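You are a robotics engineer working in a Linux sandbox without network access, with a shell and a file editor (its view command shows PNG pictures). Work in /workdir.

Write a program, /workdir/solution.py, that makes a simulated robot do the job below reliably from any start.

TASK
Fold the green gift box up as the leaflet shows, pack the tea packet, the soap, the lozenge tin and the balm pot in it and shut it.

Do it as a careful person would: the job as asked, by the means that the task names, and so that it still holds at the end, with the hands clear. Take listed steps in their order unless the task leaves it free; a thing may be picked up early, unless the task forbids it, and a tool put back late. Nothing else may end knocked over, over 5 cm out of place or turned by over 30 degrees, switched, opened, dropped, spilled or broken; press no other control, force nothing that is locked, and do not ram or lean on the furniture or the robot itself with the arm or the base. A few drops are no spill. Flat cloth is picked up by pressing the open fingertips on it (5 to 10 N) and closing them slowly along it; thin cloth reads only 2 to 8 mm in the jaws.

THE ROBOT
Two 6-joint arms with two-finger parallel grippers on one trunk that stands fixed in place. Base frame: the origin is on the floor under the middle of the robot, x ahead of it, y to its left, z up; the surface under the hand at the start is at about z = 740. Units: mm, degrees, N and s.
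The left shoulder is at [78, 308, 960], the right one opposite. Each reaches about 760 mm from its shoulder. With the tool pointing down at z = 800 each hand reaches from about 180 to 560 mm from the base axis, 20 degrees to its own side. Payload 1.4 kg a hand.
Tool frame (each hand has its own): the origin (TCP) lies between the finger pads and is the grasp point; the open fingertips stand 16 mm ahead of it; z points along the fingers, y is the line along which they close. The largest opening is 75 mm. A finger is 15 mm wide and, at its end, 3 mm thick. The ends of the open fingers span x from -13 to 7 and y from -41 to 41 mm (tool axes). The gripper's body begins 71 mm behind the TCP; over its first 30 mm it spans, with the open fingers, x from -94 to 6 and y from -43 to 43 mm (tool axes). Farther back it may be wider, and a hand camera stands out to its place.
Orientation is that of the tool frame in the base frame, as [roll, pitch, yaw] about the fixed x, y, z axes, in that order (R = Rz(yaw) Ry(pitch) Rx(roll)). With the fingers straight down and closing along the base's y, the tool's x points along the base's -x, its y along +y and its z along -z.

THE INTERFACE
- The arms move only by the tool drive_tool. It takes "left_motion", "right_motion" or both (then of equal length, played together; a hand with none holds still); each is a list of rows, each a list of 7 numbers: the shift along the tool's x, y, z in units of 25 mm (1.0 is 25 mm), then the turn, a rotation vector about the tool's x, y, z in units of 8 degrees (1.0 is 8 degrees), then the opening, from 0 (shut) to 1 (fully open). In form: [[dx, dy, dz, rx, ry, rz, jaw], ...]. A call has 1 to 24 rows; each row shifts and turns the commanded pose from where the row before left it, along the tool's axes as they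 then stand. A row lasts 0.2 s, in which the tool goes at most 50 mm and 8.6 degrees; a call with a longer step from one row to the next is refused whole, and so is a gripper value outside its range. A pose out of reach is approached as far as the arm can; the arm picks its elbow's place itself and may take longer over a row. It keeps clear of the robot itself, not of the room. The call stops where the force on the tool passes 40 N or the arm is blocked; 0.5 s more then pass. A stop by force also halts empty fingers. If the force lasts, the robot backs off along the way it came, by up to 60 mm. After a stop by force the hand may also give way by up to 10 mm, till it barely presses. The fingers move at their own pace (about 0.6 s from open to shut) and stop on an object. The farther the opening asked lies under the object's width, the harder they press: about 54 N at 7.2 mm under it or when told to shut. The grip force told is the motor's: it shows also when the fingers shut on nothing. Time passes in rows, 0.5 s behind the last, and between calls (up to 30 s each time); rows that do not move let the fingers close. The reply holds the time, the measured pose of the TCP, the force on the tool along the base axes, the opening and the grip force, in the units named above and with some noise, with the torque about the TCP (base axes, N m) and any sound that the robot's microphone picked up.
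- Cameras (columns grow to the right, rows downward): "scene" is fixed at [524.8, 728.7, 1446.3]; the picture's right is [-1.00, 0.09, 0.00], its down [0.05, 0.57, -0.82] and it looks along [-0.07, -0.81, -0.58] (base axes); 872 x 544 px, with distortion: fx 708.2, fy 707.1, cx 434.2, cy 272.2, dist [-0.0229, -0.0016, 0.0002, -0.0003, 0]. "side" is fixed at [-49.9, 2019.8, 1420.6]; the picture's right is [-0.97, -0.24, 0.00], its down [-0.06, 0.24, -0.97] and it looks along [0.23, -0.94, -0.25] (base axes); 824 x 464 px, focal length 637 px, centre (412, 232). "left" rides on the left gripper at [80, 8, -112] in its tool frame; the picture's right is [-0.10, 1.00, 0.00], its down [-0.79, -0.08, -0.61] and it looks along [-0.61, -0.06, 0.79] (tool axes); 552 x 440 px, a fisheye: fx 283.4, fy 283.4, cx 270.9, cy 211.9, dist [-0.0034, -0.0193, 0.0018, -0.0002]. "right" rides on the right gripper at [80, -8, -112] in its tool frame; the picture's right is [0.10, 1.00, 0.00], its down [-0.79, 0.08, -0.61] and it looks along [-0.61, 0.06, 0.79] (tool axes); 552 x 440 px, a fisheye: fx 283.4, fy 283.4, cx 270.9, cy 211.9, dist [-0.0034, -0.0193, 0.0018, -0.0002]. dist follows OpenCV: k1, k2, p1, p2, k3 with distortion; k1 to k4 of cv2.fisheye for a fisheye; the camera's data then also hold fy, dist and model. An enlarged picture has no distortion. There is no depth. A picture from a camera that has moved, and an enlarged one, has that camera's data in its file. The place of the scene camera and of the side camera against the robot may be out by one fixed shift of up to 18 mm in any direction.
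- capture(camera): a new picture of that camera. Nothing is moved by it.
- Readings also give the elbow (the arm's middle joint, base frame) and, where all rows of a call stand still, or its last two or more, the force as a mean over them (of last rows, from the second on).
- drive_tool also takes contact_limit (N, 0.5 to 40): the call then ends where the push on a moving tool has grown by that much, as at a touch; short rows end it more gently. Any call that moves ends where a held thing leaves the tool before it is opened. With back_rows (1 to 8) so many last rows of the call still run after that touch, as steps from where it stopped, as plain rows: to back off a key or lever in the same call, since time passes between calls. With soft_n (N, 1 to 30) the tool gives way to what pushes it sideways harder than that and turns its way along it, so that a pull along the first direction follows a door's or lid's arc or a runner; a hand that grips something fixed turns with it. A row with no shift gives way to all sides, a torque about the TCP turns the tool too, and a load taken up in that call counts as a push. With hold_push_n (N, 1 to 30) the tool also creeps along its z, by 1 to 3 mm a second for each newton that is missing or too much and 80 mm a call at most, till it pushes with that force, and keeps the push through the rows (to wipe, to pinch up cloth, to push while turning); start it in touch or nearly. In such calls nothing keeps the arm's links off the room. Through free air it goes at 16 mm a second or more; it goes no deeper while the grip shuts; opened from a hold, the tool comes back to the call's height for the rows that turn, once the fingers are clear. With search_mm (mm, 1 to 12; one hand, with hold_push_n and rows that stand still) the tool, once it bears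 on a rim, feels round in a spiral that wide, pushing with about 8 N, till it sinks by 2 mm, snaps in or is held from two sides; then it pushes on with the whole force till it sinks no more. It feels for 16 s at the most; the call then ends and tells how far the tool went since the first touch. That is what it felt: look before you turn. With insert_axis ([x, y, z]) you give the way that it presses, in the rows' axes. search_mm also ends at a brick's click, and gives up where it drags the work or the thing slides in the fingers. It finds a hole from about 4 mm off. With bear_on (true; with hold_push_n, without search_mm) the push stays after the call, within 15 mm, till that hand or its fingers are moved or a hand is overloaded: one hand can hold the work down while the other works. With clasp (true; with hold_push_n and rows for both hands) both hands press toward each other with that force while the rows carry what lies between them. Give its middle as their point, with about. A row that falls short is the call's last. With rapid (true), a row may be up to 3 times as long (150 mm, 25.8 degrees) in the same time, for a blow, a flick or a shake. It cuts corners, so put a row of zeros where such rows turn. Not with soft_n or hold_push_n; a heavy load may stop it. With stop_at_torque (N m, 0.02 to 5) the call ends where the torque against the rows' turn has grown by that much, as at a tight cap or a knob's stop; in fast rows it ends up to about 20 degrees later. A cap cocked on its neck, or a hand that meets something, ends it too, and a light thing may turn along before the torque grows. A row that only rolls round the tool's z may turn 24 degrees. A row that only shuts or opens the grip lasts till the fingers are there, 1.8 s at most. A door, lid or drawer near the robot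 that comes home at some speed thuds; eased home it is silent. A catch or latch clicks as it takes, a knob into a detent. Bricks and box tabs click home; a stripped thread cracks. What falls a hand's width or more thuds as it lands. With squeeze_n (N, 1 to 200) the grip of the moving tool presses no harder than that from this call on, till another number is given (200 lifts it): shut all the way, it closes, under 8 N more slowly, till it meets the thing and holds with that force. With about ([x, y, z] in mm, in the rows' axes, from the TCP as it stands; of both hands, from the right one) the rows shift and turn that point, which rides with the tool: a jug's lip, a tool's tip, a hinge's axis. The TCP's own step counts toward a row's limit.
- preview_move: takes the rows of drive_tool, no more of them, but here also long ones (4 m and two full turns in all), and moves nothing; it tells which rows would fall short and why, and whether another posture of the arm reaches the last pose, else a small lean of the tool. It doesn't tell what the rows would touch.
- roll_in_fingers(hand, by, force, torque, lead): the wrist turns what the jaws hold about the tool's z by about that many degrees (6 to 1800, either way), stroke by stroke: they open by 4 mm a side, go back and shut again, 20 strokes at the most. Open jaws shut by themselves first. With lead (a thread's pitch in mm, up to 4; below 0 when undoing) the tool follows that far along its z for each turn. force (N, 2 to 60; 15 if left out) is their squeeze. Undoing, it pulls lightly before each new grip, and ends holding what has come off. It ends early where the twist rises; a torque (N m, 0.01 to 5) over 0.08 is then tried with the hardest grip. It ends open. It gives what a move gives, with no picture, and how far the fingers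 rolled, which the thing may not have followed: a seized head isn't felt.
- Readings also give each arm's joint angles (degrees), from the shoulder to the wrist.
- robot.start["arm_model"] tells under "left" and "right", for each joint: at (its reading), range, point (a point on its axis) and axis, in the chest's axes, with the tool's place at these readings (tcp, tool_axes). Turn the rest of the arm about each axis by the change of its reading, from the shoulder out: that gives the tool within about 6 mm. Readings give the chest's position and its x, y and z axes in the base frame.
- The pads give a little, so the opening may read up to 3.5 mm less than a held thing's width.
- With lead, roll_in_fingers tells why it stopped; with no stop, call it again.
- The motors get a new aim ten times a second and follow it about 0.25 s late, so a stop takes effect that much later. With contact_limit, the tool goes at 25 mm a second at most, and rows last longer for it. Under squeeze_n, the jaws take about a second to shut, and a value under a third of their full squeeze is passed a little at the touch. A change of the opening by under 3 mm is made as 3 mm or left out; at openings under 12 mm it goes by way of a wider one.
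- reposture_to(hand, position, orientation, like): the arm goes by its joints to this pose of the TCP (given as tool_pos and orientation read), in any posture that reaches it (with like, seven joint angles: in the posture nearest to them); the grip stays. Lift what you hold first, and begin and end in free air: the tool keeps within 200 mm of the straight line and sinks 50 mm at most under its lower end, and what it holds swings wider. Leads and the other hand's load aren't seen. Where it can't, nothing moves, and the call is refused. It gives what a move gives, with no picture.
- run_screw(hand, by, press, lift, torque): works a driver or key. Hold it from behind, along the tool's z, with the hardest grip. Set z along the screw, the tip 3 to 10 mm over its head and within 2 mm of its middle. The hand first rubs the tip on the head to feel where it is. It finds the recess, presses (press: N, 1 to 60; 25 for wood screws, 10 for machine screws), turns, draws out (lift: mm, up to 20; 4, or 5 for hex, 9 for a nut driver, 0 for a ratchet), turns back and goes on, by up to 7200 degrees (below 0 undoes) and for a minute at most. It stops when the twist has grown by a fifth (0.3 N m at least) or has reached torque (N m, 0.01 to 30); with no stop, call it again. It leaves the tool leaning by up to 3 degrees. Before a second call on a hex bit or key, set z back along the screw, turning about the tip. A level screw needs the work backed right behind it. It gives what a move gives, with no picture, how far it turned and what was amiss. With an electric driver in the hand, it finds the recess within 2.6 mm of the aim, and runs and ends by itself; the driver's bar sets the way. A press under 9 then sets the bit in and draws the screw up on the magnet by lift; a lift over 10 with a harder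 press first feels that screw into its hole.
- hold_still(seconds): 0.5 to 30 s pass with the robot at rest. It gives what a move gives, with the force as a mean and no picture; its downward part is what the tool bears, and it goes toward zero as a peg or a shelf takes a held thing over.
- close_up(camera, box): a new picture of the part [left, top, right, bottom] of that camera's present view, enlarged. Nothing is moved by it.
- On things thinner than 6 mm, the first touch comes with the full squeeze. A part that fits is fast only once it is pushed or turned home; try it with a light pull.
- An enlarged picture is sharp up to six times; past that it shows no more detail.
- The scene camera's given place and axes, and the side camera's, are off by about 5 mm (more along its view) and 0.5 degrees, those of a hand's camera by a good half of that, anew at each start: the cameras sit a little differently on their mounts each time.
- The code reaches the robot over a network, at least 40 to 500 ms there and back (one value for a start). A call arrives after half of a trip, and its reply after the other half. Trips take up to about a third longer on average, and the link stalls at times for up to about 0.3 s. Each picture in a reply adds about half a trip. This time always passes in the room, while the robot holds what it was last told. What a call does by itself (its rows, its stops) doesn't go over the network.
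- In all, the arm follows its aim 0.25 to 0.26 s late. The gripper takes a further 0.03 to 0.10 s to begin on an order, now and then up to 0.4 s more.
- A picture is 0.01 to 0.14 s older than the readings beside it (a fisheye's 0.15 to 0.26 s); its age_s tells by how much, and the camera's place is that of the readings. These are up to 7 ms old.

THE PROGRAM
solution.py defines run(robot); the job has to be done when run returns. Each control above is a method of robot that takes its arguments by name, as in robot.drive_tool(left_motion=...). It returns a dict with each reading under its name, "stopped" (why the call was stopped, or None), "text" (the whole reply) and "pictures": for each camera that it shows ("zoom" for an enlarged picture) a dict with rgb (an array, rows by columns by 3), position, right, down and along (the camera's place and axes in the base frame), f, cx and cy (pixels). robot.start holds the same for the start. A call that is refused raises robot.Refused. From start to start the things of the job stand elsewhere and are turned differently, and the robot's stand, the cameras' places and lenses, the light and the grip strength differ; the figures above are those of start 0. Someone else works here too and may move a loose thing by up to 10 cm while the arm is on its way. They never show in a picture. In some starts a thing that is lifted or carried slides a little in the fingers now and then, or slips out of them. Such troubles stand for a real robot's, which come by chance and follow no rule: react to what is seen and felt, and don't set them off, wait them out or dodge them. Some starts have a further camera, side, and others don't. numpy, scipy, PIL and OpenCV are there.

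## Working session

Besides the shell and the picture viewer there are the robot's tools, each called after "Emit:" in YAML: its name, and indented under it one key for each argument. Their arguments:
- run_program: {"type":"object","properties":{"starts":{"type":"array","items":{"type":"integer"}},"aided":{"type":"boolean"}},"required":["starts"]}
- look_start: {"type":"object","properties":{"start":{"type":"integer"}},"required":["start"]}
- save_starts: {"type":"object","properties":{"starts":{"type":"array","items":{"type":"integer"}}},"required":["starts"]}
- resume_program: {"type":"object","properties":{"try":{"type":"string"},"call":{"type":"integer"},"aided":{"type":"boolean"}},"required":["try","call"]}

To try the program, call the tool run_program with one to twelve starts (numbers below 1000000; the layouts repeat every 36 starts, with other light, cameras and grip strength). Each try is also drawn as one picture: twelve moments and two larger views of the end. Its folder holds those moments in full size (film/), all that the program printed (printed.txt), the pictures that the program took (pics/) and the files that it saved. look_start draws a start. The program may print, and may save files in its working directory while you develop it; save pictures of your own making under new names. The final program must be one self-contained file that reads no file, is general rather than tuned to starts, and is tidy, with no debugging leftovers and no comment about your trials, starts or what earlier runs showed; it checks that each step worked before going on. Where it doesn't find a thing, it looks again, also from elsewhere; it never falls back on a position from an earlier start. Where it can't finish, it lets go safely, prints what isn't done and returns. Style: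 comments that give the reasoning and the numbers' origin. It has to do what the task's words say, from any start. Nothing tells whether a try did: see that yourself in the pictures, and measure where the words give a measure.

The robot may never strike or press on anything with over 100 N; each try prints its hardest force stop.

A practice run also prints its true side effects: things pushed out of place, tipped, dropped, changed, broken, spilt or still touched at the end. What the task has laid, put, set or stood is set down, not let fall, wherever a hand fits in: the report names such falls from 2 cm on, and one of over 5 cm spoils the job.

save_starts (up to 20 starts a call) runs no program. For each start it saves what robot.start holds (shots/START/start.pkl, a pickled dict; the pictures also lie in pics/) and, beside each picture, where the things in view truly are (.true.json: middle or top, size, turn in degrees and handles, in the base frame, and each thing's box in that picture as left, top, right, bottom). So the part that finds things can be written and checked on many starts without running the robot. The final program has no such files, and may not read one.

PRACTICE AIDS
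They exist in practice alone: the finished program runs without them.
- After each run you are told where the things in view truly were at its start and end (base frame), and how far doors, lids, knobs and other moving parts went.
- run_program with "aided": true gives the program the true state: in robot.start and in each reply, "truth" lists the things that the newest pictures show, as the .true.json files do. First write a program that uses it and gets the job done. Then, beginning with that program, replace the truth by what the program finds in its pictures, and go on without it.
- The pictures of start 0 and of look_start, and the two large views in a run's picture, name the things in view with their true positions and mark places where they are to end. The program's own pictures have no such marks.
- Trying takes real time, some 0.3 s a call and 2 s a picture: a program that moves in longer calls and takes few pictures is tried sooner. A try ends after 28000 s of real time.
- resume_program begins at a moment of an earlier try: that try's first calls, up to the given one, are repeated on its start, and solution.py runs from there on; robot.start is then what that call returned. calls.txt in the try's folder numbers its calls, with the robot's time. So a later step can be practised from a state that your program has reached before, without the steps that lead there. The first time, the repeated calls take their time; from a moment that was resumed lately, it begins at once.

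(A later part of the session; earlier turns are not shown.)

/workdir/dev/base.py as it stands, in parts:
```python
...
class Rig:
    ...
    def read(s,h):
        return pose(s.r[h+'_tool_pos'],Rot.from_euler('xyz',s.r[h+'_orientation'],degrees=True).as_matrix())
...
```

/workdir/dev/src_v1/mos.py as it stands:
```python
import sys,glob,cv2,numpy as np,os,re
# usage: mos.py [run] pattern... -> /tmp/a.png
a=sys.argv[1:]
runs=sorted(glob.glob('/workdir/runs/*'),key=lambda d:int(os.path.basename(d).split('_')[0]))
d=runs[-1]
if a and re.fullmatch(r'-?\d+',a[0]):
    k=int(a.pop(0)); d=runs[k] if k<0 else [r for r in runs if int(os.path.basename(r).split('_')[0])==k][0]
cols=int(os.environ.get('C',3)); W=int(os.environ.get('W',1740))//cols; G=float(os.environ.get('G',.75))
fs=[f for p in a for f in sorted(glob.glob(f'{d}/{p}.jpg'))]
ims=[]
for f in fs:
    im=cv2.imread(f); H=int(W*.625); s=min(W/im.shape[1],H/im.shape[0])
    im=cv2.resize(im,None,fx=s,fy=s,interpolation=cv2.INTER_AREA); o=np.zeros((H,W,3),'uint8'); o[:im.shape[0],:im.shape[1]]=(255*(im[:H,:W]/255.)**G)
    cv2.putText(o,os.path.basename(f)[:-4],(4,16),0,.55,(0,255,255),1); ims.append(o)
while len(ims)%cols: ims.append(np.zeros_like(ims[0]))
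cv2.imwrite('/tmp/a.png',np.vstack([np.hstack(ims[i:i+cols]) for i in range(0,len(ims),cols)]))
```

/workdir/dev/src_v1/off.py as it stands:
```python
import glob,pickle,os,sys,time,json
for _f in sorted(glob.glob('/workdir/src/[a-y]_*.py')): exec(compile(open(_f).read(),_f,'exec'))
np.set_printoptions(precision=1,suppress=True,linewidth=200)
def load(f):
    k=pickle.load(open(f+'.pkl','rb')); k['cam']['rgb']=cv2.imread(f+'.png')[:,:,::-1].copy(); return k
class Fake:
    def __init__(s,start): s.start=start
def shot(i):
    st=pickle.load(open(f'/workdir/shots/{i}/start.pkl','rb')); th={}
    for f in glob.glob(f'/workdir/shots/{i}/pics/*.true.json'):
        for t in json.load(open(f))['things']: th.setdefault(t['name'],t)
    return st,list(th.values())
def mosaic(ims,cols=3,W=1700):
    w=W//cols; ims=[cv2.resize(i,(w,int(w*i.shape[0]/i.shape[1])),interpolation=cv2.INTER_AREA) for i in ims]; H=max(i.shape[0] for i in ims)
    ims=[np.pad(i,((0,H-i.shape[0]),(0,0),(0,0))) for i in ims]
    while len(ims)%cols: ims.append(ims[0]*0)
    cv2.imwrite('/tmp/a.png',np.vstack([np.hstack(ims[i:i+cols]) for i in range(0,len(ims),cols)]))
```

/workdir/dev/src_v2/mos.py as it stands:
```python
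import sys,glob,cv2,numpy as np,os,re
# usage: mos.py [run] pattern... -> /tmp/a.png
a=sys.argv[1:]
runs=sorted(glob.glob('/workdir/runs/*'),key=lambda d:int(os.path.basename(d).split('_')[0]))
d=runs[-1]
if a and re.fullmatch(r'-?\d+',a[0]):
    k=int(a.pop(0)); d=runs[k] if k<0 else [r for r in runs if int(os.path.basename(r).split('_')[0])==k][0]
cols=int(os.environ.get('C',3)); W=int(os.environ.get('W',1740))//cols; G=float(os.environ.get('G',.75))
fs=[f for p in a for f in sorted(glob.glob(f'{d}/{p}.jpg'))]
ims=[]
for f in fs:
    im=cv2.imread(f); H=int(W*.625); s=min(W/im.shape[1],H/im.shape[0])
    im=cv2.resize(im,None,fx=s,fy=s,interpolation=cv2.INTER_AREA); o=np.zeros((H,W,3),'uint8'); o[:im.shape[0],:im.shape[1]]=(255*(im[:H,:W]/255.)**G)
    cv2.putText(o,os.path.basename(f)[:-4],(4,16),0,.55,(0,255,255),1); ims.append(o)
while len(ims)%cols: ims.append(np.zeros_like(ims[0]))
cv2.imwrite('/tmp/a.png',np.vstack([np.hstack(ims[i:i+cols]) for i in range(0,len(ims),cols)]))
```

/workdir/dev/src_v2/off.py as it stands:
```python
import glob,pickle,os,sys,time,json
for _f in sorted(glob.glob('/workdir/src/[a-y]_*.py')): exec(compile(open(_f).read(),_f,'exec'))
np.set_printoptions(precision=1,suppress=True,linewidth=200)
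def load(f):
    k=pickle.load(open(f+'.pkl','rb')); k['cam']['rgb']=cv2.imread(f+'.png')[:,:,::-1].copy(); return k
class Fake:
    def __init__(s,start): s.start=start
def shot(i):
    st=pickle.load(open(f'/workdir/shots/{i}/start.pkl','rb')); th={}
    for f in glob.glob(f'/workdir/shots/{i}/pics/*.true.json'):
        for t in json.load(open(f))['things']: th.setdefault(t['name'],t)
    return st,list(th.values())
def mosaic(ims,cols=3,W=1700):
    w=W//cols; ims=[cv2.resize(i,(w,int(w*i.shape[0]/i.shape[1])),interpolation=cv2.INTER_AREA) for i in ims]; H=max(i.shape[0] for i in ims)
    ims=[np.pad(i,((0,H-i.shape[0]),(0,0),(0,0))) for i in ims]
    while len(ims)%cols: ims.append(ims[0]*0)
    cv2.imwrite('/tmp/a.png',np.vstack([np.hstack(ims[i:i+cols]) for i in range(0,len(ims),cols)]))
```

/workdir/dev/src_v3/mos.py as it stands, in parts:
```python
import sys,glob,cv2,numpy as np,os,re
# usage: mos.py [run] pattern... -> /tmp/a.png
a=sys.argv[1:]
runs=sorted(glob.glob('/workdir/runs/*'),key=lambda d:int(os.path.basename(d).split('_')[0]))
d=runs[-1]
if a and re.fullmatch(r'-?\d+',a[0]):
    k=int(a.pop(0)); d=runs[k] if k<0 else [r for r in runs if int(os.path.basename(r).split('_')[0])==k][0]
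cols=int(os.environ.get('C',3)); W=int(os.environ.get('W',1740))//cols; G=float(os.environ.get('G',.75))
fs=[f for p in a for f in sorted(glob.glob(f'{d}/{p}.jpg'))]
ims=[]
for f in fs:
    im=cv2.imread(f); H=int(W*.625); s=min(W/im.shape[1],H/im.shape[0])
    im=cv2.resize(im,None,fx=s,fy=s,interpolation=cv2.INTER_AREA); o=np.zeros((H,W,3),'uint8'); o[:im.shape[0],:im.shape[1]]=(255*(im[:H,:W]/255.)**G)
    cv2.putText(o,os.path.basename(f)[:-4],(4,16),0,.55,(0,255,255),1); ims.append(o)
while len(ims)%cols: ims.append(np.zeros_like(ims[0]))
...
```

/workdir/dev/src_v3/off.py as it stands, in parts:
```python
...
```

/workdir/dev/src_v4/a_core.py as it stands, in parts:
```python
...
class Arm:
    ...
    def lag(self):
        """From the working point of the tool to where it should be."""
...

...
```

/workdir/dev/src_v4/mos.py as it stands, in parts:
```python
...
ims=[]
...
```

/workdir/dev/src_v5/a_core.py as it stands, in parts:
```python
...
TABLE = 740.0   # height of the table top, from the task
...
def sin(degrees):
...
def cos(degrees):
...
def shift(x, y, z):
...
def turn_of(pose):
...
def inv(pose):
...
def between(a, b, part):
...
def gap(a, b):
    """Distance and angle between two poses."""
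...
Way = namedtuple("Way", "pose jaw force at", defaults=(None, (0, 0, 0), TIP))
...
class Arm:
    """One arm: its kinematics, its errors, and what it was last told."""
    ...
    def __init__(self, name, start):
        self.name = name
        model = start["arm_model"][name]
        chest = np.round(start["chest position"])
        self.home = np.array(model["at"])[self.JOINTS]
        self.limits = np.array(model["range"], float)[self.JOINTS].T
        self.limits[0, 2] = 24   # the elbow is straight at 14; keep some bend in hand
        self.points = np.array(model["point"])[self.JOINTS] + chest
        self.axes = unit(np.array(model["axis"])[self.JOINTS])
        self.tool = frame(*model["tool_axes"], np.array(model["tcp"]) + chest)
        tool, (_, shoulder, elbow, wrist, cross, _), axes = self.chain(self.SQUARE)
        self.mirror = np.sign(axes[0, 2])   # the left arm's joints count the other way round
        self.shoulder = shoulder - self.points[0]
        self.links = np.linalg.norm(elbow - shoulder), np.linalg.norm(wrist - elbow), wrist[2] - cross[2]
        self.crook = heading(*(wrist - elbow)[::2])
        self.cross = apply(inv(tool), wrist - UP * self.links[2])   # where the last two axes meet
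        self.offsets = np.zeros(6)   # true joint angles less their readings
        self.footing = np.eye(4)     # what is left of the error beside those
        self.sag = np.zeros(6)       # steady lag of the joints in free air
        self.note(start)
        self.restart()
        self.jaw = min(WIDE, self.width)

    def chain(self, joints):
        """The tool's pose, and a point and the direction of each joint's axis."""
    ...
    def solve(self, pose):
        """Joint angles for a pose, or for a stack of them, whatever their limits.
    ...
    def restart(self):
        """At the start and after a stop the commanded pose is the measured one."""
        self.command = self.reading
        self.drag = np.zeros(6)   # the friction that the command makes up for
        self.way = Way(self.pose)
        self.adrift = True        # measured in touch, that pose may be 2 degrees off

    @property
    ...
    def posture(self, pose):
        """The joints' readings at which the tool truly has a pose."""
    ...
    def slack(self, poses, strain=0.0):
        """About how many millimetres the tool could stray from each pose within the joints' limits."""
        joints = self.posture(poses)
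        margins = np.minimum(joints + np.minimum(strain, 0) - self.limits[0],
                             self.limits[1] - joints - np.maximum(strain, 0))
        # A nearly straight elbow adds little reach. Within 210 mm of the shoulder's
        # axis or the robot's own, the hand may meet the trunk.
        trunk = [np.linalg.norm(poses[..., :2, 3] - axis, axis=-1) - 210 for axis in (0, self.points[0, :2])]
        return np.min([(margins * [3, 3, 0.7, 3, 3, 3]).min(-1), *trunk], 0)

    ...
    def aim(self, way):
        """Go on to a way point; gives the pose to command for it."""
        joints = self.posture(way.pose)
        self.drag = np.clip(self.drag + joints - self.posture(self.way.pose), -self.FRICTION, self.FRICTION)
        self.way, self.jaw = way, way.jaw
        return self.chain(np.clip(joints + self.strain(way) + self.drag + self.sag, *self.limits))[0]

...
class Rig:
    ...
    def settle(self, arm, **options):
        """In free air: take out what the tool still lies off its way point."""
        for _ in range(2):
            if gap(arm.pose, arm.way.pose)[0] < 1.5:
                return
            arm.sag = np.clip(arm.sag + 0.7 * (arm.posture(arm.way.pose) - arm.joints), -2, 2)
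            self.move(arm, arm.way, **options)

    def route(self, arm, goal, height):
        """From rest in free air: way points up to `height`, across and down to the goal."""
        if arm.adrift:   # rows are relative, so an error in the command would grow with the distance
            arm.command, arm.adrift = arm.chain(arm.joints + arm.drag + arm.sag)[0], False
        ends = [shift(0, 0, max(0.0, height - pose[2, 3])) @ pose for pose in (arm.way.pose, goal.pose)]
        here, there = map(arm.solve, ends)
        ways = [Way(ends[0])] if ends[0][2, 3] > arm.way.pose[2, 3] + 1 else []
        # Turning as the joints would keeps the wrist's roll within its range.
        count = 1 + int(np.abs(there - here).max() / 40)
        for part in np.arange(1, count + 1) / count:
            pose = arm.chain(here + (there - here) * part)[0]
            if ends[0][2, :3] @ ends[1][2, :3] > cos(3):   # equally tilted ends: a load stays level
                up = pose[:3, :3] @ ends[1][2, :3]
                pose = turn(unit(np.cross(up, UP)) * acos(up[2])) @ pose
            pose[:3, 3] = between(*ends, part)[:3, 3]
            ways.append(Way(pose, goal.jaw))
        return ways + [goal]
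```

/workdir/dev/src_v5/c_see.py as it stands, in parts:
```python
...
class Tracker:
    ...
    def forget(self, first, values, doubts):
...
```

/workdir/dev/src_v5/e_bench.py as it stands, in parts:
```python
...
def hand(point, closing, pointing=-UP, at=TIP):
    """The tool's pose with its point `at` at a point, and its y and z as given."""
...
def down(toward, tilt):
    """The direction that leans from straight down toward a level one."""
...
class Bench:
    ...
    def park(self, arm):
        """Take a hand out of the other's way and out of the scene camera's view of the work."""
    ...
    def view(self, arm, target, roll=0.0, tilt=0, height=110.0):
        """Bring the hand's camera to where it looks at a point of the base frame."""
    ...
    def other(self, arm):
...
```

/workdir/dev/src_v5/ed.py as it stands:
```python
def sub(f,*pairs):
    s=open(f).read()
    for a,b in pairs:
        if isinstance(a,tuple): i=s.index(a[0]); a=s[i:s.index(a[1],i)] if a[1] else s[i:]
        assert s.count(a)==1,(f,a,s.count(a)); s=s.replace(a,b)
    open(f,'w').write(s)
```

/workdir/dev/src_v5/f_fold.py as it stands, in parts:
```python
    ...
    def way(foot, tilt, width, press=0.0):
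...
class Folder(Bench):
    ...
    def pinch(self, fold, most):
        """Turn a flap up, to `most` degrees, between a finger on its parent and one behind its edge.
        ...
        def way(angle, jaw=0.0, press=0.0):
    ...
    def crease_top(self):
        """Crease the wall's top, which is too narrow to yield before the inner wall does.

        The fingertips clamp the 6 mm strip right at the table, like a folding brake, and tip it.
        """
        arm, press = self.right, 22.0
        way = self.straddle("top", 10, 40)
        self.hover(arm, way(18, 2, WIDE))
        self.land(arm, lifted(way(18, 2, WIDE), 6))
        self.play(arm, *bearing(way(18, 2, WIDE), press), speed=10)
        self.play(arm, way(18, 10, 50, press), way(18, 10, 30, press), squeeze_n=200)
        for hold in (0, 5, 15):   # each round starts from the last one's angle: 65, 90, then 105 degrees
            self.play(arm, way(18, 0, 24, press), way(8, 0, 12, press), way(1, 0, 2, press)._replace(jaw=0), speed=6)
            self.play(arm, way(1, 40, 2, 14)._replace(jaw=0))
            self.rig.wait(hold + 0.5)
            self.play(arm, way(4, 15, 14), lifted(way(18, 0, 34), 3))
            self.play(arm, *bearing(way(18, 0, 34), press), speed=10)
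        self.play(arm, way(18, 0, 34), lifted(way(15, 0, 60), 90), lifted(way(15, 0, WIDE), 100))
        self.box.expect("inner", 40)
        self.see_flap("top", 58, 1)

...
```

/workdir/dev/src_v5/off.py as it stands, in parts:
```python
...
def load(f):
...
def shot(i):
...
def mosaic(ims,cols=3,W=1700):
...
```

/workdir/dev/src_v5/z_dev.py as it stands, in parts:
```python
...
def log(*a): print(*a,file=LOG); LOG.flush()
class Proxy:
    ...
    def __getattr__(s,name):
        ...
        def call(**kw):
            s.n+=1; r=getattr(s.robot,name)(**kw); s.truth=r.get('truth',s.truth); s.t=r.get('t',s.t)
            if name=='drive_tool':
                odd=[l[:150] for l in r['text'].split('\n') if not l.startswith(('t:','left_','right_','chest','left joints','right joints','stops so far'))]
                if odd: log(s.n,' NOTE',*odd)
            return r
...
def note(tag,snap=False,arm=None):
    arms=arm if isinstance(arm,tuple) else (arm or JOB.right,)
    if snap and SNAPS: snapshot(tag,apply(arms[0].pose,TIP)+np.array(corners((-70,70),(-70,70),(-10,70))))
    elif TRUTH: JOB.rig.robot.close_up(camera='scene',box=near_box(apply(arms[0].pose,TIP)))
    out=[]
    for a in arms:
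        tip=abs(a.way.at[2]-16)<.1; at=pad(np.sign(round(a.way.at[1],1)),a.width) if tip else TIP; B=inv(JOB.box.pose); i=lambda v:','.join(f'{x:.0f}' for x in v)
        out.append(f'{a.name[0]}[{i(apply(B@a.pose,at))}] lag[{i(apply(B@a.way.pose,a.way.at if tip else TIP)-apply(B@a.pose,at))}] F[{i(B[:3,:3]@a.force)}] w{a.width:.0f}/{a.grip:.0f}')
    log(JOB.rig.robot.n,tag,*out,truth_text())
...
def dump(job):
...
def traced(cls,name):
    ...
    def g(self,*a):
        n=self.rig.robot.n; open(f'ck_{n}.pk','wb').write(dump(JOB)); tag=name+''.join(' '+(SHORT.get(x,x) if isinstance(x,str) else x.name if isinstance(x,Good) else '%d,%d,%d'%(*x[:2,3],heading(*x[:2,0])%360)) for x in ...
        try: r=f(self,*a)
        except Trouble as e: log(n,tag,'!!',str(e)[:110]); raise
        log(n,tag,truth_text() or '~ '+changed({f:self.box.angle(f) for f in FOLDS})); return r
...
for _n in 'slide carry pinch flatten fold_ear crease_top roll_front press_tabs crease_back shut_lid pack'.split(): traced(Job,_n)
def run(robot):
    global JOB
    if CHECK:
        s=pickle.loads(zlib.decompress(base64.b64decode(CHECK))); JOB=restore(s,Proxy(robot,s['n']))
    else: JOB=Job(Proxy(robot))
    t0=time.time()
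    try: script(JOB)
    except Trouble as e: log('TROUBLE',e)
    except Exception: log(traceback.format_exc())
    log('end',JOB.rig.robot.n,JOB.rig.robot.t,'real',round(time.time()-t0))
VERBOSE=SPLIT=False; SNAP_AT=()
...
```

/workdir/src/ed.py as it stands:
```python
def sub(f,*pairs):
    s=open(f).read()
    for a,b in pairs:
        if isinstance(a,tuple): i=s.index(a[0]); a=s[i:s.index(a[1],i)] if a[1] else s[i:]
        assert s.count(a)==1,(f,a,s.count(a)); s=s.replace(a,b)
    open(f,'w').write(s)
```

```bash
cd /workdir/src; sed -n 35,37p ../runs/061_start37/calls.txt | cut -c1-300; python3 - <<'E'
from ed import sub
sub('f_fold.py',("for hold in (0, 5, 15):   # each round starts from the last one's angle: 65, 90, then 105 degrees","for hold in (0, 0, 0, 0, 3, 15):   # each round gains on the last, up to 105 degrees"))
sub('z_dev.py',("if odd: log(s.n,' NOTE',*odd)","if odd: log(s.n,' NOTE',*[re.sub(r' \\(the readings.*|out of reach, approached as far as the arm can: |\\(1 is at the shoulder\\)|the force on the tool passed its limit','',o) for o in odd],*(['J',*np.int32(r[('left' if 'left hand' in odd[0] else 'right')+'_joint angles'])[[0,1,3,4,5,6]]] if re.search('limit|reach',odd[0]) else []))"),("odd=[l[:150] for","odd=[l[:250] for"),
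("w{a.width:.0f}/{a.grip:.0f}')","w{a.width:.0f}/{a.grip:.0f} e{a.joints[2]:.0f}')"),("str(e)[:110]","str(e)[:45]"))
sub('z_dev.py',("def run(robot):\n    global JOB","def run(robot):\n    global JOB,print\n    _p=print; print=lambda *a,**k: _p(*a,**k) if k else None"))
s=open('z_dev.py').read().replace("    _p=print;","    import builtins; _p=builtins.print;"); open('z_dev.py','w').write(s)
E
cat > e1.py <<'E'
def script(j):
    global TRUTH,VERBOSE,SNAP_AT
    TRUTH=VERBOSE=True; SNAP_AT=('pinch18','pinch20','pinch31')
    j.pinch('left side',135)
E
./mk e1.py 061.37 87
```

```text
35 74.2 s drive_tool
36 77.2 s drive_tool
37 78.8 s drive_tool
resume 061_start37 87
```

Emit:
resume_program:
  try: "061_start37"
  call: 87
  aided: true

```text
start 37: the program ran to its end; ended at 239 s after 31 calls; force stops 2, the hardest at 54 N; side effects: none; picture: runs/063_start37/film.png
truly, at the start (base frame, mm): green gift box middle [489.0, -212.0, 741.0], turned -163.0 degrees; tea packet middle [388.0, 76.0, 758.0], turned -92.0 degrees; green gift box inside top [490.0, -213.0, 742.0], turned -163.0 degrees; soap middle [395.0, 172.0, 758.0], turned -92.0 degrees; lozenge tin middle [478.0, 166.0, 757.0], turned -92.0 degrees; balm pot middle [472.0, 70.0, 757.0], turned -94.0 degrees; green gift box right front ear middle [354.0, -148.0, 741.0], turned to -0.0 degrees (shut 90.0, open 0.0); green gift box right side middle [384.0, -245.0, 741.0], turned to 0.0 degrees (shut 90.0, open 0.0); green gift box wall top middle [451.0, -91.0, 741.0], turned to -0.0 degrees (shut 90.0, open 0.0); green gift box front wall middle [460.0, -116.0, 741.0], turned to -0.0 degrees (shut 90.0, open 0.0); green gift box inner wall middle [443.0, -65.0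, 741.0], turned to -0.0 degrees (shut 90.0, open 0.0); green gift box right back ear middle [414.0, -340.0, 741.0], turned to 0.0 degrees (shut 90.0, open 0.0); green gift box back wall middle [519.0, -307.0, 741.0], turned to -0.0 degrees (shut 90.0, open 0.0); green gift box left front ear middle [564.0, -82.0, 741.0], turned to -0.0 degrees (shut 90.0, open 0.0); green gift box left side middle [595.0, -179.0, 741.0], turned to 0.0 degrees (shut 90.0, open 0.0); goods board middle [433.0, 121.0, 744.0], turned -94.0 degrees
truly, at the end (base frame, mm): green gift box middle [413.0, -213.0, 741.0], turned 176.0 degrees; tea packet middle [388.0, 76.0, 758.0], turned -92.0 degrees; green gift box inside top [413.0, -215.0, 743.0], turned 176.0 degrees; soap middle [395.0, 172.0, 758.0], turned -92.0 degrees; lozenge tin middle [478.0, 166.0, 757.0], turned -92.0 degrees; balm pot middle [472.0, 70.0, 757.0], turned -94.0 degrees; green gift box left side middle [523.0, -221.0, 741.0], turned to 0.1 degrees (shut 90.0, open 0.0); green gift box left back ear middle [516.0, -320.0, 742.0], turned to 0.8 degrees (shut 90.0, open 0.0); green gift box left front ear middle [530.0, -119.0, 742.0], turned to 0.6 degrees (shut 90.0, open 0.0); green gift box back wall middle [406.0, -313.0, 741.0], turned to -0.0 degrees (shut 90.0, open 0.0); green gift box front wall middle [420.0, -114.0, 741.0], turned to 0.3 degrees (shut 90.0, open 0.0); green gift box wall top middle [422.0, -86.0, 742.0], turned to 0.0 degrees (shut 90.0, open 0.0); green gift box left lid wing middle [500.0, -418.0, 741.0], turned to 0.0 degrees (shut 90.0, open 0.0); green gift box inner wall middle [423.0, -60.0, 742.0], turned to 0.0 degrees (shut 90.0, open 0.0); green gift box right side middle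 [326.0, -207.0, 766.0], turned to 87.7 degrees (shut 90.0, open 0.0); green gift box right back ear middle [313.0, -305.0, 765.0], turned to -13.2 degrees (shut 90.0, open 0.0)
truly, parts that move: green gift box right front ear turns from 90 (shut) to 0 (open) degrees: -0 at the start, -32.6 to -0 on the way, -13.2 at the end; green gift box right side turns from 90 (shut) to 0 (open) degrees: 0 at the start, 0 to 149.3 on the way, 87.7 at the end; green gift box wall top turns from 90 (shut) to 0 (open) degrees: -0 at the start, -0 to -0 on the way, 0 at the end; green gift box front wall turns from 90 (shut) to 0 (open) degrees: -0 at the start, -0 to 0.3 on the way, 0.3 at the end; green gift box inner wall turns from 90 (shut) to 0 (open) degrees: -0 at the start, -0 to -0 on the way, 0 at the end; green gift box right back ear turns from 90 (shut) to 0 (open) degrees: 0 at the start, -32.6 to 0 on the way, -13.2 at the end; green gift box back wall turns from 90 (shut) to 0 (open) degrees: -0 at the start, -1.3 to 0.1 on the way, -0 at the end; green gift box left front ear turns from 90 (shut) to 0 (open) degrees: -0 at the start, -0 to 0.7 on the way, 0.6 at the end
```

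```bash
cd /workdir/src; A=1 ./lg | cut -d'#' -f1; C=3 W=1500 python3 mos.py 's*'
```

```text
== 063_start37
90  look r  120/124 511 -210 190  PLACE [ 529.8 -207.6  190. ] 
92 land1 r[99,-4,20] lag[-12,4,-2] F[-6,-0,-1] w47/0 e102 | 530 -208 190 rs:88 rfe:-13 rbe:-13
96 carry9 r[105,2,18] lag[-18,-2,0] F[-1,0,-0] w2/24 e103 | 511 -211 191 rs:94
99 carry12 r[94,3,116] lag[-7,-3,-8] F[5,3,-1] w75/0 e104 | 442 -212 175 rs:88
101  look rs  493/537 424 -214 175  PLACE [ 442.  -212.4  174.9] 
87 carry 438,-210,174 | 442 -212 175
104  look r  174/192 424 -214 175  
106 land1 r[-51,9,8] lag[-15,-9,-2] F[-2,-0,7] w75/0 e67 | 442 -212 175
110 pinch18 r[-120,10,-8] lag[2,-10,6] F[-1,1,27] w75/0 e71 | 442 -212 175
112 pinch20 r[-119,10,-7] lag[4,-10,6] F[3,2,24] w62/0 e72 | 442 -212 175
114 pinch31 r[-41,14,-7] lag[-25,-14,8] F[-9,-1,14] w37/0 e132 | 414 -214 176
116 pinch39 r[-59,-0,94] lag[-7,0,5] F[9,1,0] w75/0 e59 | 413 -213 176
118  look rs  498/545 397 -215 176  
87 pinch ls | 413 -213 176
end 118 236.9 real 92
```

View /tmp/a.png

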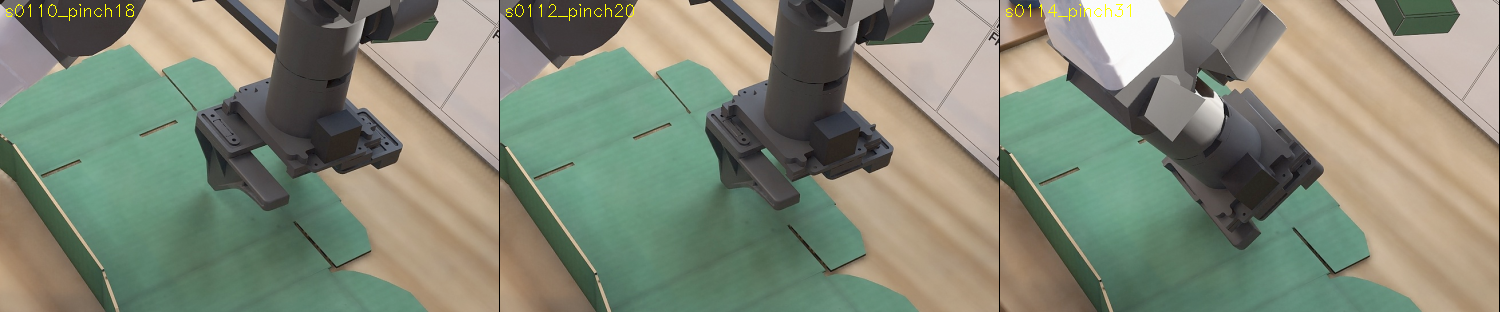

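```bash
cd /workdir/src && python3 - <<'E'
from ed import sub
sub('a_core.py',("        self.sag = np.zeros(6)       # steady lag of the joints in free air\n",""),
("        self.adrift = True        # measured in touch, that pose may be 2 degrees off\n",'''
    def level_with(self, part):
        """At rest in free air: put that part of the tool's lag down to the command.

        Rows are relative and the command itself is never told, so this both
        keeps the reckoning of it true and makes the next move take out the lag.
        """
        self.command = between(self.command, self.chain(self.joints + self.drag)[0], part)
'''),
(" + self.drag + self.sag, *self.limits)"," + self.drag, *self.limits)"),
("            arm.sag = np.clip(arm.sag + 0.7 * (arm.posture(arm.way.pose) - arm.joints), -2, 2)\n","            arm.level_with(0.75)   # the rest may be friction, which changes sign\n"),
("        for _ in range(2):\n            if gap(arm.pose","        for _ in range(3):\n            if gap(arm.pose"),
(("        if arm.adrift:","        ends = [shift(0, 0, max"),"        arm.level_with(1.0)\n"),
("""        # A nearly straight elbow adds little reach. Within 210 mm of the shoulder's
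        # axis or the robot's own, the hand may meet the trunk.
""","""        # A nearly straight elbow adds little reach, and its friction is read as a large
        # force. Within 210 mm of the shoulder's axis or the robot's, the hand may meet the trunk.
        margins[..., 2] -= 12
"""),("[3, 3, 0.7, 3, 3, 3]","[3, 3, 1, 3, 3, 3]"))
E
grep -n "level_with" -A1 a_core.py | tail -8; cat t3.py; python3 t3.py 061_start40 14 257 278
```

```text
229:    def level_with(self, part):
230-        """At rest in free air: put that part of the tool's lag down to the command.
--
352:            arm.level_with(0.75)   # the rest may be friction, which changes sign
353-            self.move(arm, arm.way, **options)
--
357:        arm.level_with(1.0)
358-        ends = [shift(0, 0, max(0.0, height - pose[2, 3])) @ pose for pose in (arm.way.pose, goal.pose)]
# t3.py run n... : replay saved looks offline, draw overlays
exec(open('/workdir/src/off.py').read())
ims=[]
for n in sys.argv[2:]:
    st,ps,truth=pickle.load(open(glob.glob(f'/workdir/runs/{sys.argv[1]}*/k{int(n):04d}.pk')[0],'rb'))
    j=restore(pickle.loads(st),Fake(None)); b=j.box
    pics=[b.prepare({**d,'rgb':cv2.imdecode(e,1)},a and getattr(j,a)) for d,e,a in ps]
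    t=time.time(); ok=b.learn(pics); ta=true_angles(truth) if truth else {}
    print(n,ok,b.agreement,round(time.time()-t,1),b.state[:3],true_box(truth) if truth else '',' '.join(f'{SHORT[f]}:{b.angle(f):.0f}'+(f'({ta[f]:.0f})' if abs(ta.get(f,b.angle(f))-b.angle(f))>2 else '') for f in FOLDS))
    ims+=[overlay(b,p) for p in pics]
mosaic(ims,int(os.environ.get('C',2)),int(os.environ.get('W',1600)))
14 False (0, 0) 0.5 [ 459.7 -254.7  168.1] [ 469.6 -252.9  168.1] fro:-0 top:0 inn:0 bac:-0 lid:0 tuc:-0 rs:0 rfe:0 rbe:0 rw:-0 ls:-0 lfe:-0 lbe:-0 lw:-0
257 True (344, 404) 2.0 [ 432.6 -298.3  177.7] [ 445.  -300.4  177.8] fro:18 top:58(50) inn:41(50) bac:-0 lid:0 tuc:-2 rs:84(76) rfe:92 rbe:91(94) rw:-1 ls:75 lfe:96 lbe:92 lw:-0
278 False (0, 0) 1.0 [ 437.3 -306.9  176.8] [ 445.  -309.4  177.8] fro:47(56) top:58(42) inn:40(44) bac:-0 lid:0 tuc:-1 rs:84(76) rfe:93 rbe:86(94) rw:-1 ls:83(76) lfe:97 lbe:89 lw:-0
```

View /tmp/a.png

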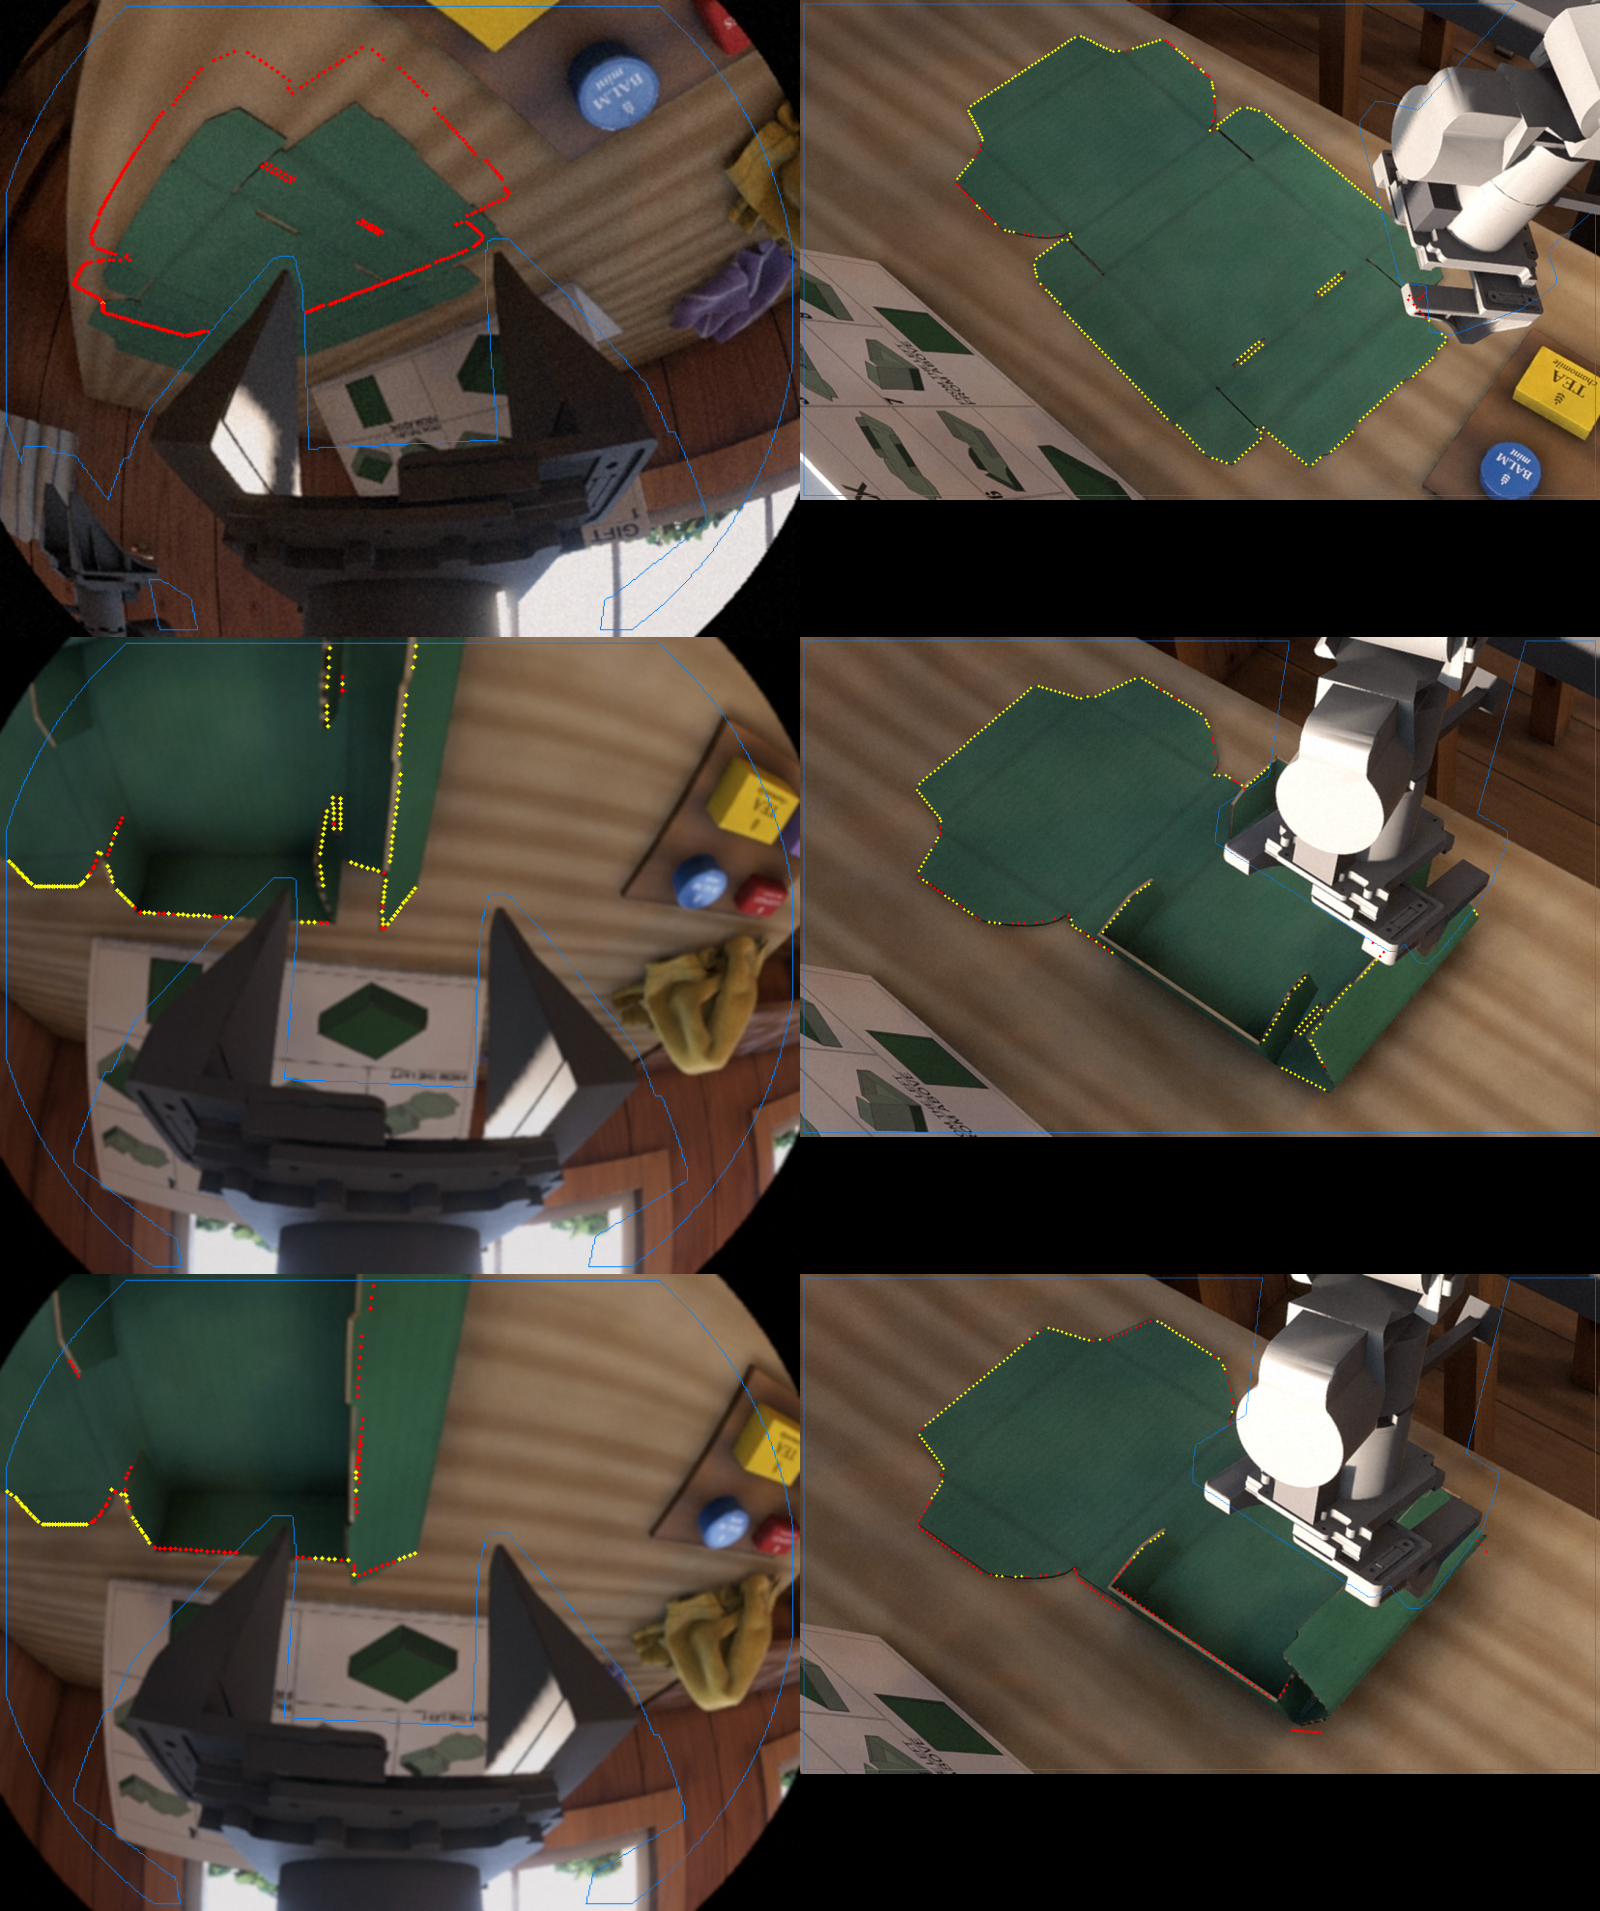

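```bash
cd /workdir/src && cat > e1.py <<'E'
def script(j):
    rng=np.random.default_rng(0); out=[]; arm=j.right
    j.box.forget(0,[400,-200,180],[1,1,1]); j.park(j.left); j.view(arm,np.array([480,-250,TABLE]))
    while len(out)<260:
        y=rng.uniform(-520,60); z=TABLE+rng.choice([0,0,20,60,100]); tilt=rng.choice([0,0,15,30,40]); a=rng.uniform(0,360); r=rng.uniform(0,360)
        poses=[hand((x,y,z),(cos(r),sin(r),0),down(np.array([cos(a),sin(a),0]),tilt)) for x in range(410,100,-15)]
        J=arm.solve(np.array(poses)); ok=((J>arm.limits[0])&(J<arm.limits[1])).all(1)
        if not ok[:6].all(): continue
        rows=[]; c=arm.command
        for p in [w.pose for w in j.rig.route(arm,Way(poses[0]),0)][:-1][::2][:3]+poses:
            s=inv(c)@p; c=p; rows.append([*s[:3,3]/25,*turn_of(s)/8,1.0])
        try: t=j.rig.robot.preview_move(right_motion=rows)['text']
        except Exception as e: t='REF '+str(e)
        out.append((poses,len(rows)-len(poses),t))
    pickle.dump(out,open('probe.pk','wb'))
    for o in out[:3]: log(0,o[1],o[2][:600])
E
./mk e1.py
```

```text
(no output)
```

Emit:
run_program:
  starts: [0]
  aided: true

```text
start 0: the program ran to its end; ended at 34 s after 262 calls; force stops 0; side effects: none; picture: runs/064_start0/film.png
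truly, at the start (base frame, mm): green gift box middle [407.0, -266.0, 741.0], turned -169.0 degrees; tea packet middle [459.0, 7.0, 758.0], turned -89.0 degrees; green gift box inside top [408.0, -267.0, 742.0], turned -169.0 degrees; soap middle [462.0, 103.0, 758.0], turned -89.0 degrees; lozenge tin middle [546.0, 100.0, 757.0], turned -89.0 degrees; balm pot middle [543.0, 4.0, 757.0], turned -91.0 degrees; green gift box front wall middle [389.0, -168.0, 741.0], turned to -0.0 degrees (shut 90.0, open 0.0); green gift box wall top middle [384.0, -141.0, 741.0], turned to -0.0 degrees (shut 90.0, open 0.0); green gift box right front ear middle [280.0, -186.0, 741.0], turned to -0.0 degrees (shut 90.0, open 0.0); green gift box inner wall middle [379.0, -115.0, 741.0], turned to -0.0 degrees (shut 90.0, open 0.0); green gift box right side middle [299.0, -286.0, 741.0], turned to -0.0 degrees (shut 90.0, open 0.0); green gift box left front ear middle [497.0, -145.0, 741.0], turned to -0.0 degrees (shut 90.0, open 0.0); green gift box left side middle [516.0, -246.0, 741.0], turned to 0.0 degrees (shut 90.0, open 0.0); green gift box back wall middle [426.0, -364.0, 741.0], turned to -0.0 degrees (shut 90.0, open 0.0); green gift box right back ear middle [317.0, -384.0, 741.0], turned to 0.0 degrees (shut 90.0, open 0.0); green gift box left back ear middle [534.0, -343.0, 741.0], turned to 0.0 degrees (shut 90.0, open 0.0)
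truly, at the end (base frame, mm): green gift box middle [407.0, -266.0, 741.0], turned -169.0 degrees; tea packet middle [459.0, 7.0, 758.0], turned -89.0 degrees; green gift box inside top [408.0, -267.0, 742.0], turned -169.0 degrees; soap middle [462.0, 103.0, 758.0], turned -89.0 degrees; lozenge tin middle [546.0, 100.0, 757.0], turned -89.0 degrees; balm pot middle [543.0, 4.0, 757.0], turned -91.0 degrees; green gift box left side middle [516.0, -246.0, 741.0], turned to 0.0 degrees (shut 90.0, open 0.0); green gift box left front ear middle [497.0, -145.0, 741.0], turned to -0.0 degrees (shut 90.0, open 0.0); green gift box left back ear middle [534.0, -343.0, 741.0], turned to 0.0 degrees (shut 90.0, open 0.0); green gift box front wall middle [389.0, -168.0, 741.0], turned to -0.0 degrees (shut 90.0, open 0.0); green gift box back wall middle [426.0, -364.0, 741.0], turned to -0.0 degrees (shut 90.0, open 0.0); green gift box wall top middle [384.0, -141.0, 741.0], turned to -0.0 degrees (shut 90.0, open 0.0); green gift box inner wall middle [379.0, -115.0, 741.0], turned to -0.0 degrees (shut 90.0, open 0.0); green gift box right side middle [299.0, -286.0, 741.0], turned to -0.0 degrees (shut 90.0, open 0.0); green gift box left lid wing middle [543.0, -443.0, 741.0], turned to 0.0 degrees (shut 90.0, open 0.0); green gift box lid middle [443.0, -458.0, 741.0], turned to 0.0 degrees (shut 90.0, open 0.0)
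truly, parts that move: green gift box front wall turns from 90 (shut) to 0 (open) degrees: -0 at the start, -0 to -0 on the way, -0 at the end; green gift box wall top turns from 90 (shut) to 0 (open) degrees: -0 at the start, -0 to -0 on the way, -0 at the end; green gift box right front ear turns from 90 (shut) to 0 (open) degrees: -0 at the start, -0 to -0 on the way, -0 at the end; green gift box inner wall turns from 90 (shut) to 0 (open) degrees: -0 at the start, -0 to -0 on the way, -0 at the end; green gift box right side turns from 90 (shut) to 0 (open) degrees: -0 at the start, -0 to -0 on the way, -0 at the end; green gift box left front ear turns from 90 (shut) to 0 (open) degrees: -0 at the start, -0 to -0 on the way, -0 at the end; green gift box left side turns from 90 (shut) to 0 (open) degrees: 0 at the start, 0 to 0 on the way, 0 at the end; green gift box back wall turns from 90 (shut) to 0 (open) degrees: -0 at the start, -0 to -0 on the way, -0 at the end
```

```bash
cd /workdir/src && cut -c1-600 ../runs/064_start0/log.txt | head -12
```

```text
0 2 right hand would fall short: row 16, 17, 18, 19, 20, 21, 22, 23 (row 16: the arm would meet the robot's body; short by 12.0 mm and 0.0 degrees; no clear posture reaches the last pose from here)
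0 1 right hand would fall short: row 17, 18, 19, 20, 21, 22 (row 17: the arm would meet the robot's body; short by 10.0 mm and 0.0 degrees; no clear posture reaches the last pose from here)
0 1 right hand would fall short: row 16, 17, 18, 19, 20, 21, 22 (row 16: the arm would meet the robot's body; short by 17.0 mm and 0.0 degrees; no clear posture reaches the last pose from here)
end 262 2.8 real 71
```

```bash
cd /workdir/src && cat > t11.py <<'E'
from off import *
st,_=shot(0); arm=Arm('right',st)
out=pickle.load(open('/workdir/runs/064_start0/probe.pk','rb')); B=[]; other={}
for poses,k,t in out:
    m=re.search(r'\(row (\d+): ([^;]*);.*?short by ([\d.]+)',t)
    if not m: other['none']=other.get('none',0)+1; continue
    i=int(m[1])-1-k
    if 'body' in m[2] and i>=0: B.append(poses[i])
    else: other[m[2][:22]+str(i>=0)]=other.get(m[2][:22]+str(i>=0),0)+1
print(len(B),other); B=np.array(B); B[:,0,3]+=7
s=arm.slack(B); print('old slack at boundary',np.percentile(s,[0,10,50,90,100]))
from scipy.optimize import minimize
def model(p,P):
    pts=np.array([[p[0],0,p[1]],[p[2],0,p[3]]]); w=np.einsum('nij,kj->nki',P[:,:3,:3],pts)+P[:,None,:3,3]
    return np.min([np.linalg.norm(w[:,k,:2]-c,axis=1)-r-d for k,d in((0,0),(1,p[4])) for c,r in(((0,0),p[5]),(arm.points[0,:2],p[6]))]+[w[:,k,0]-p[7]-d+np.maximum(0,-w[:,k,1]-p[8]) for k,d in((0,0),(1,p[4]))],0)
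f=least_squares(model,[80,-112,-45,-120,30,120,80,120,350],args=(B,),loss='soft_l1',f_scale=8); print(f.x,np.percentile(f.fun,[0,5,25,50,75,95,100]))
for b,r in sorted(zip(B,f.fun),key=lambda x:-x[1])[:8]: print(b[:3,3],b[:3,2],b[:3,0],arm.solve(b),round(r))
E
python3 t11.py
```

```text
238 {'joint 6 at its end (1 True': 11, 'none': 11}
old slack at boundary [-114.3  -62.7   -8.3   26.2   57.8]
[  89.8 -186.9  -41.9  -83.2  121.3  108.1   75.7  107.8  360.2] [-65.8 -41.5 -16.    1.1  11.9  36.5  79.9]
[ 275.6 -513.1  754.8] [ 0.5 -0.  -0.9] [-0.5  0.8 -0.3] [-57.4  25.3 137.1  -1.3  66.2  -0.4] 80
[ 275.  -495.6  774.3] [ 0.5  0.  -0.9] [-0.3  0.9 -0.1] [-59.   22.6 136.5   6.3  63.5  13.5] 75
[ 241.  -513.1  751.9] [ 0.6 -0.1 -0.8] [0.3 1.  0.1] [-75.4  31.1 145.9 -14.   53.2  38.3] 66
[267.4 -30.6 756.1] [ 0.1 -0.2 -1. ] [-0.8  0.5 -0.2] [ 52.   37.5 108.3  39.7 104.   84.2] 60
[282.6  -7.4 755.8] [ 0.1  0.2 -1. ] [-1.   0.2 -0.1] [ 46.1  32.6 119.8  12.8  87.6  54.4] 59
[ 279.7 -110.9  753.9] [ 0.3 -0.6 -0.8] [-0.8  0.4 -0.6] [ 52.6  40.9 109.9  49.6 125.1  91.8] 51
[ 281.3 -191.7  755.9] [ 0.2  0.1 -1. ] [-0.9  0.4 -0.2] [ 17.   16.  148.    1.7  85.7  37.4] 50
[ 266.9 -197.9  756.2] [ 0.1 -0.2 -1. ] [-0.8  0.6 -0.2] [ 27.3  17.7 142.4  17.7 104.8  65.2] 49
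```

```bash
cd /workdir/src && cat >> t11.py <<'E'
ims=[]
for pt in ((0,0,16),(80,0,-112),(-90,0,-85),(-44,0,-200)):
    w=B[:,:3,:3]@np.array(pt,float)+B[:,:3,3]; im=np.full((420,760,3),255,np.uint8)
    for q in w:
        c=cv2.applyColorMap(np.uint8([[np.clip((q[2]-w[:,2].min())*2,0,255)]]),cv2.COLORMAP_JET)[0,0].tolist(); cv2.circle(im,(int(q[1]+620),int(400-q[0])),4,c,-1)
    for x in range(0,400,100): cv2.line(im,(0,400-x),(760,400-x),(200,200,200))
    for y in range(-600,200,100): cv2.line(im,(y+620,0),(y+620,420),(200,200,200))
    cv2.putText(im,str(pt),(5,20),0,.6,0); ims.append(im)
mosaic(ims,2,1100)
E
python3 t11.py >/dev/null
```

```text
(no output)
```

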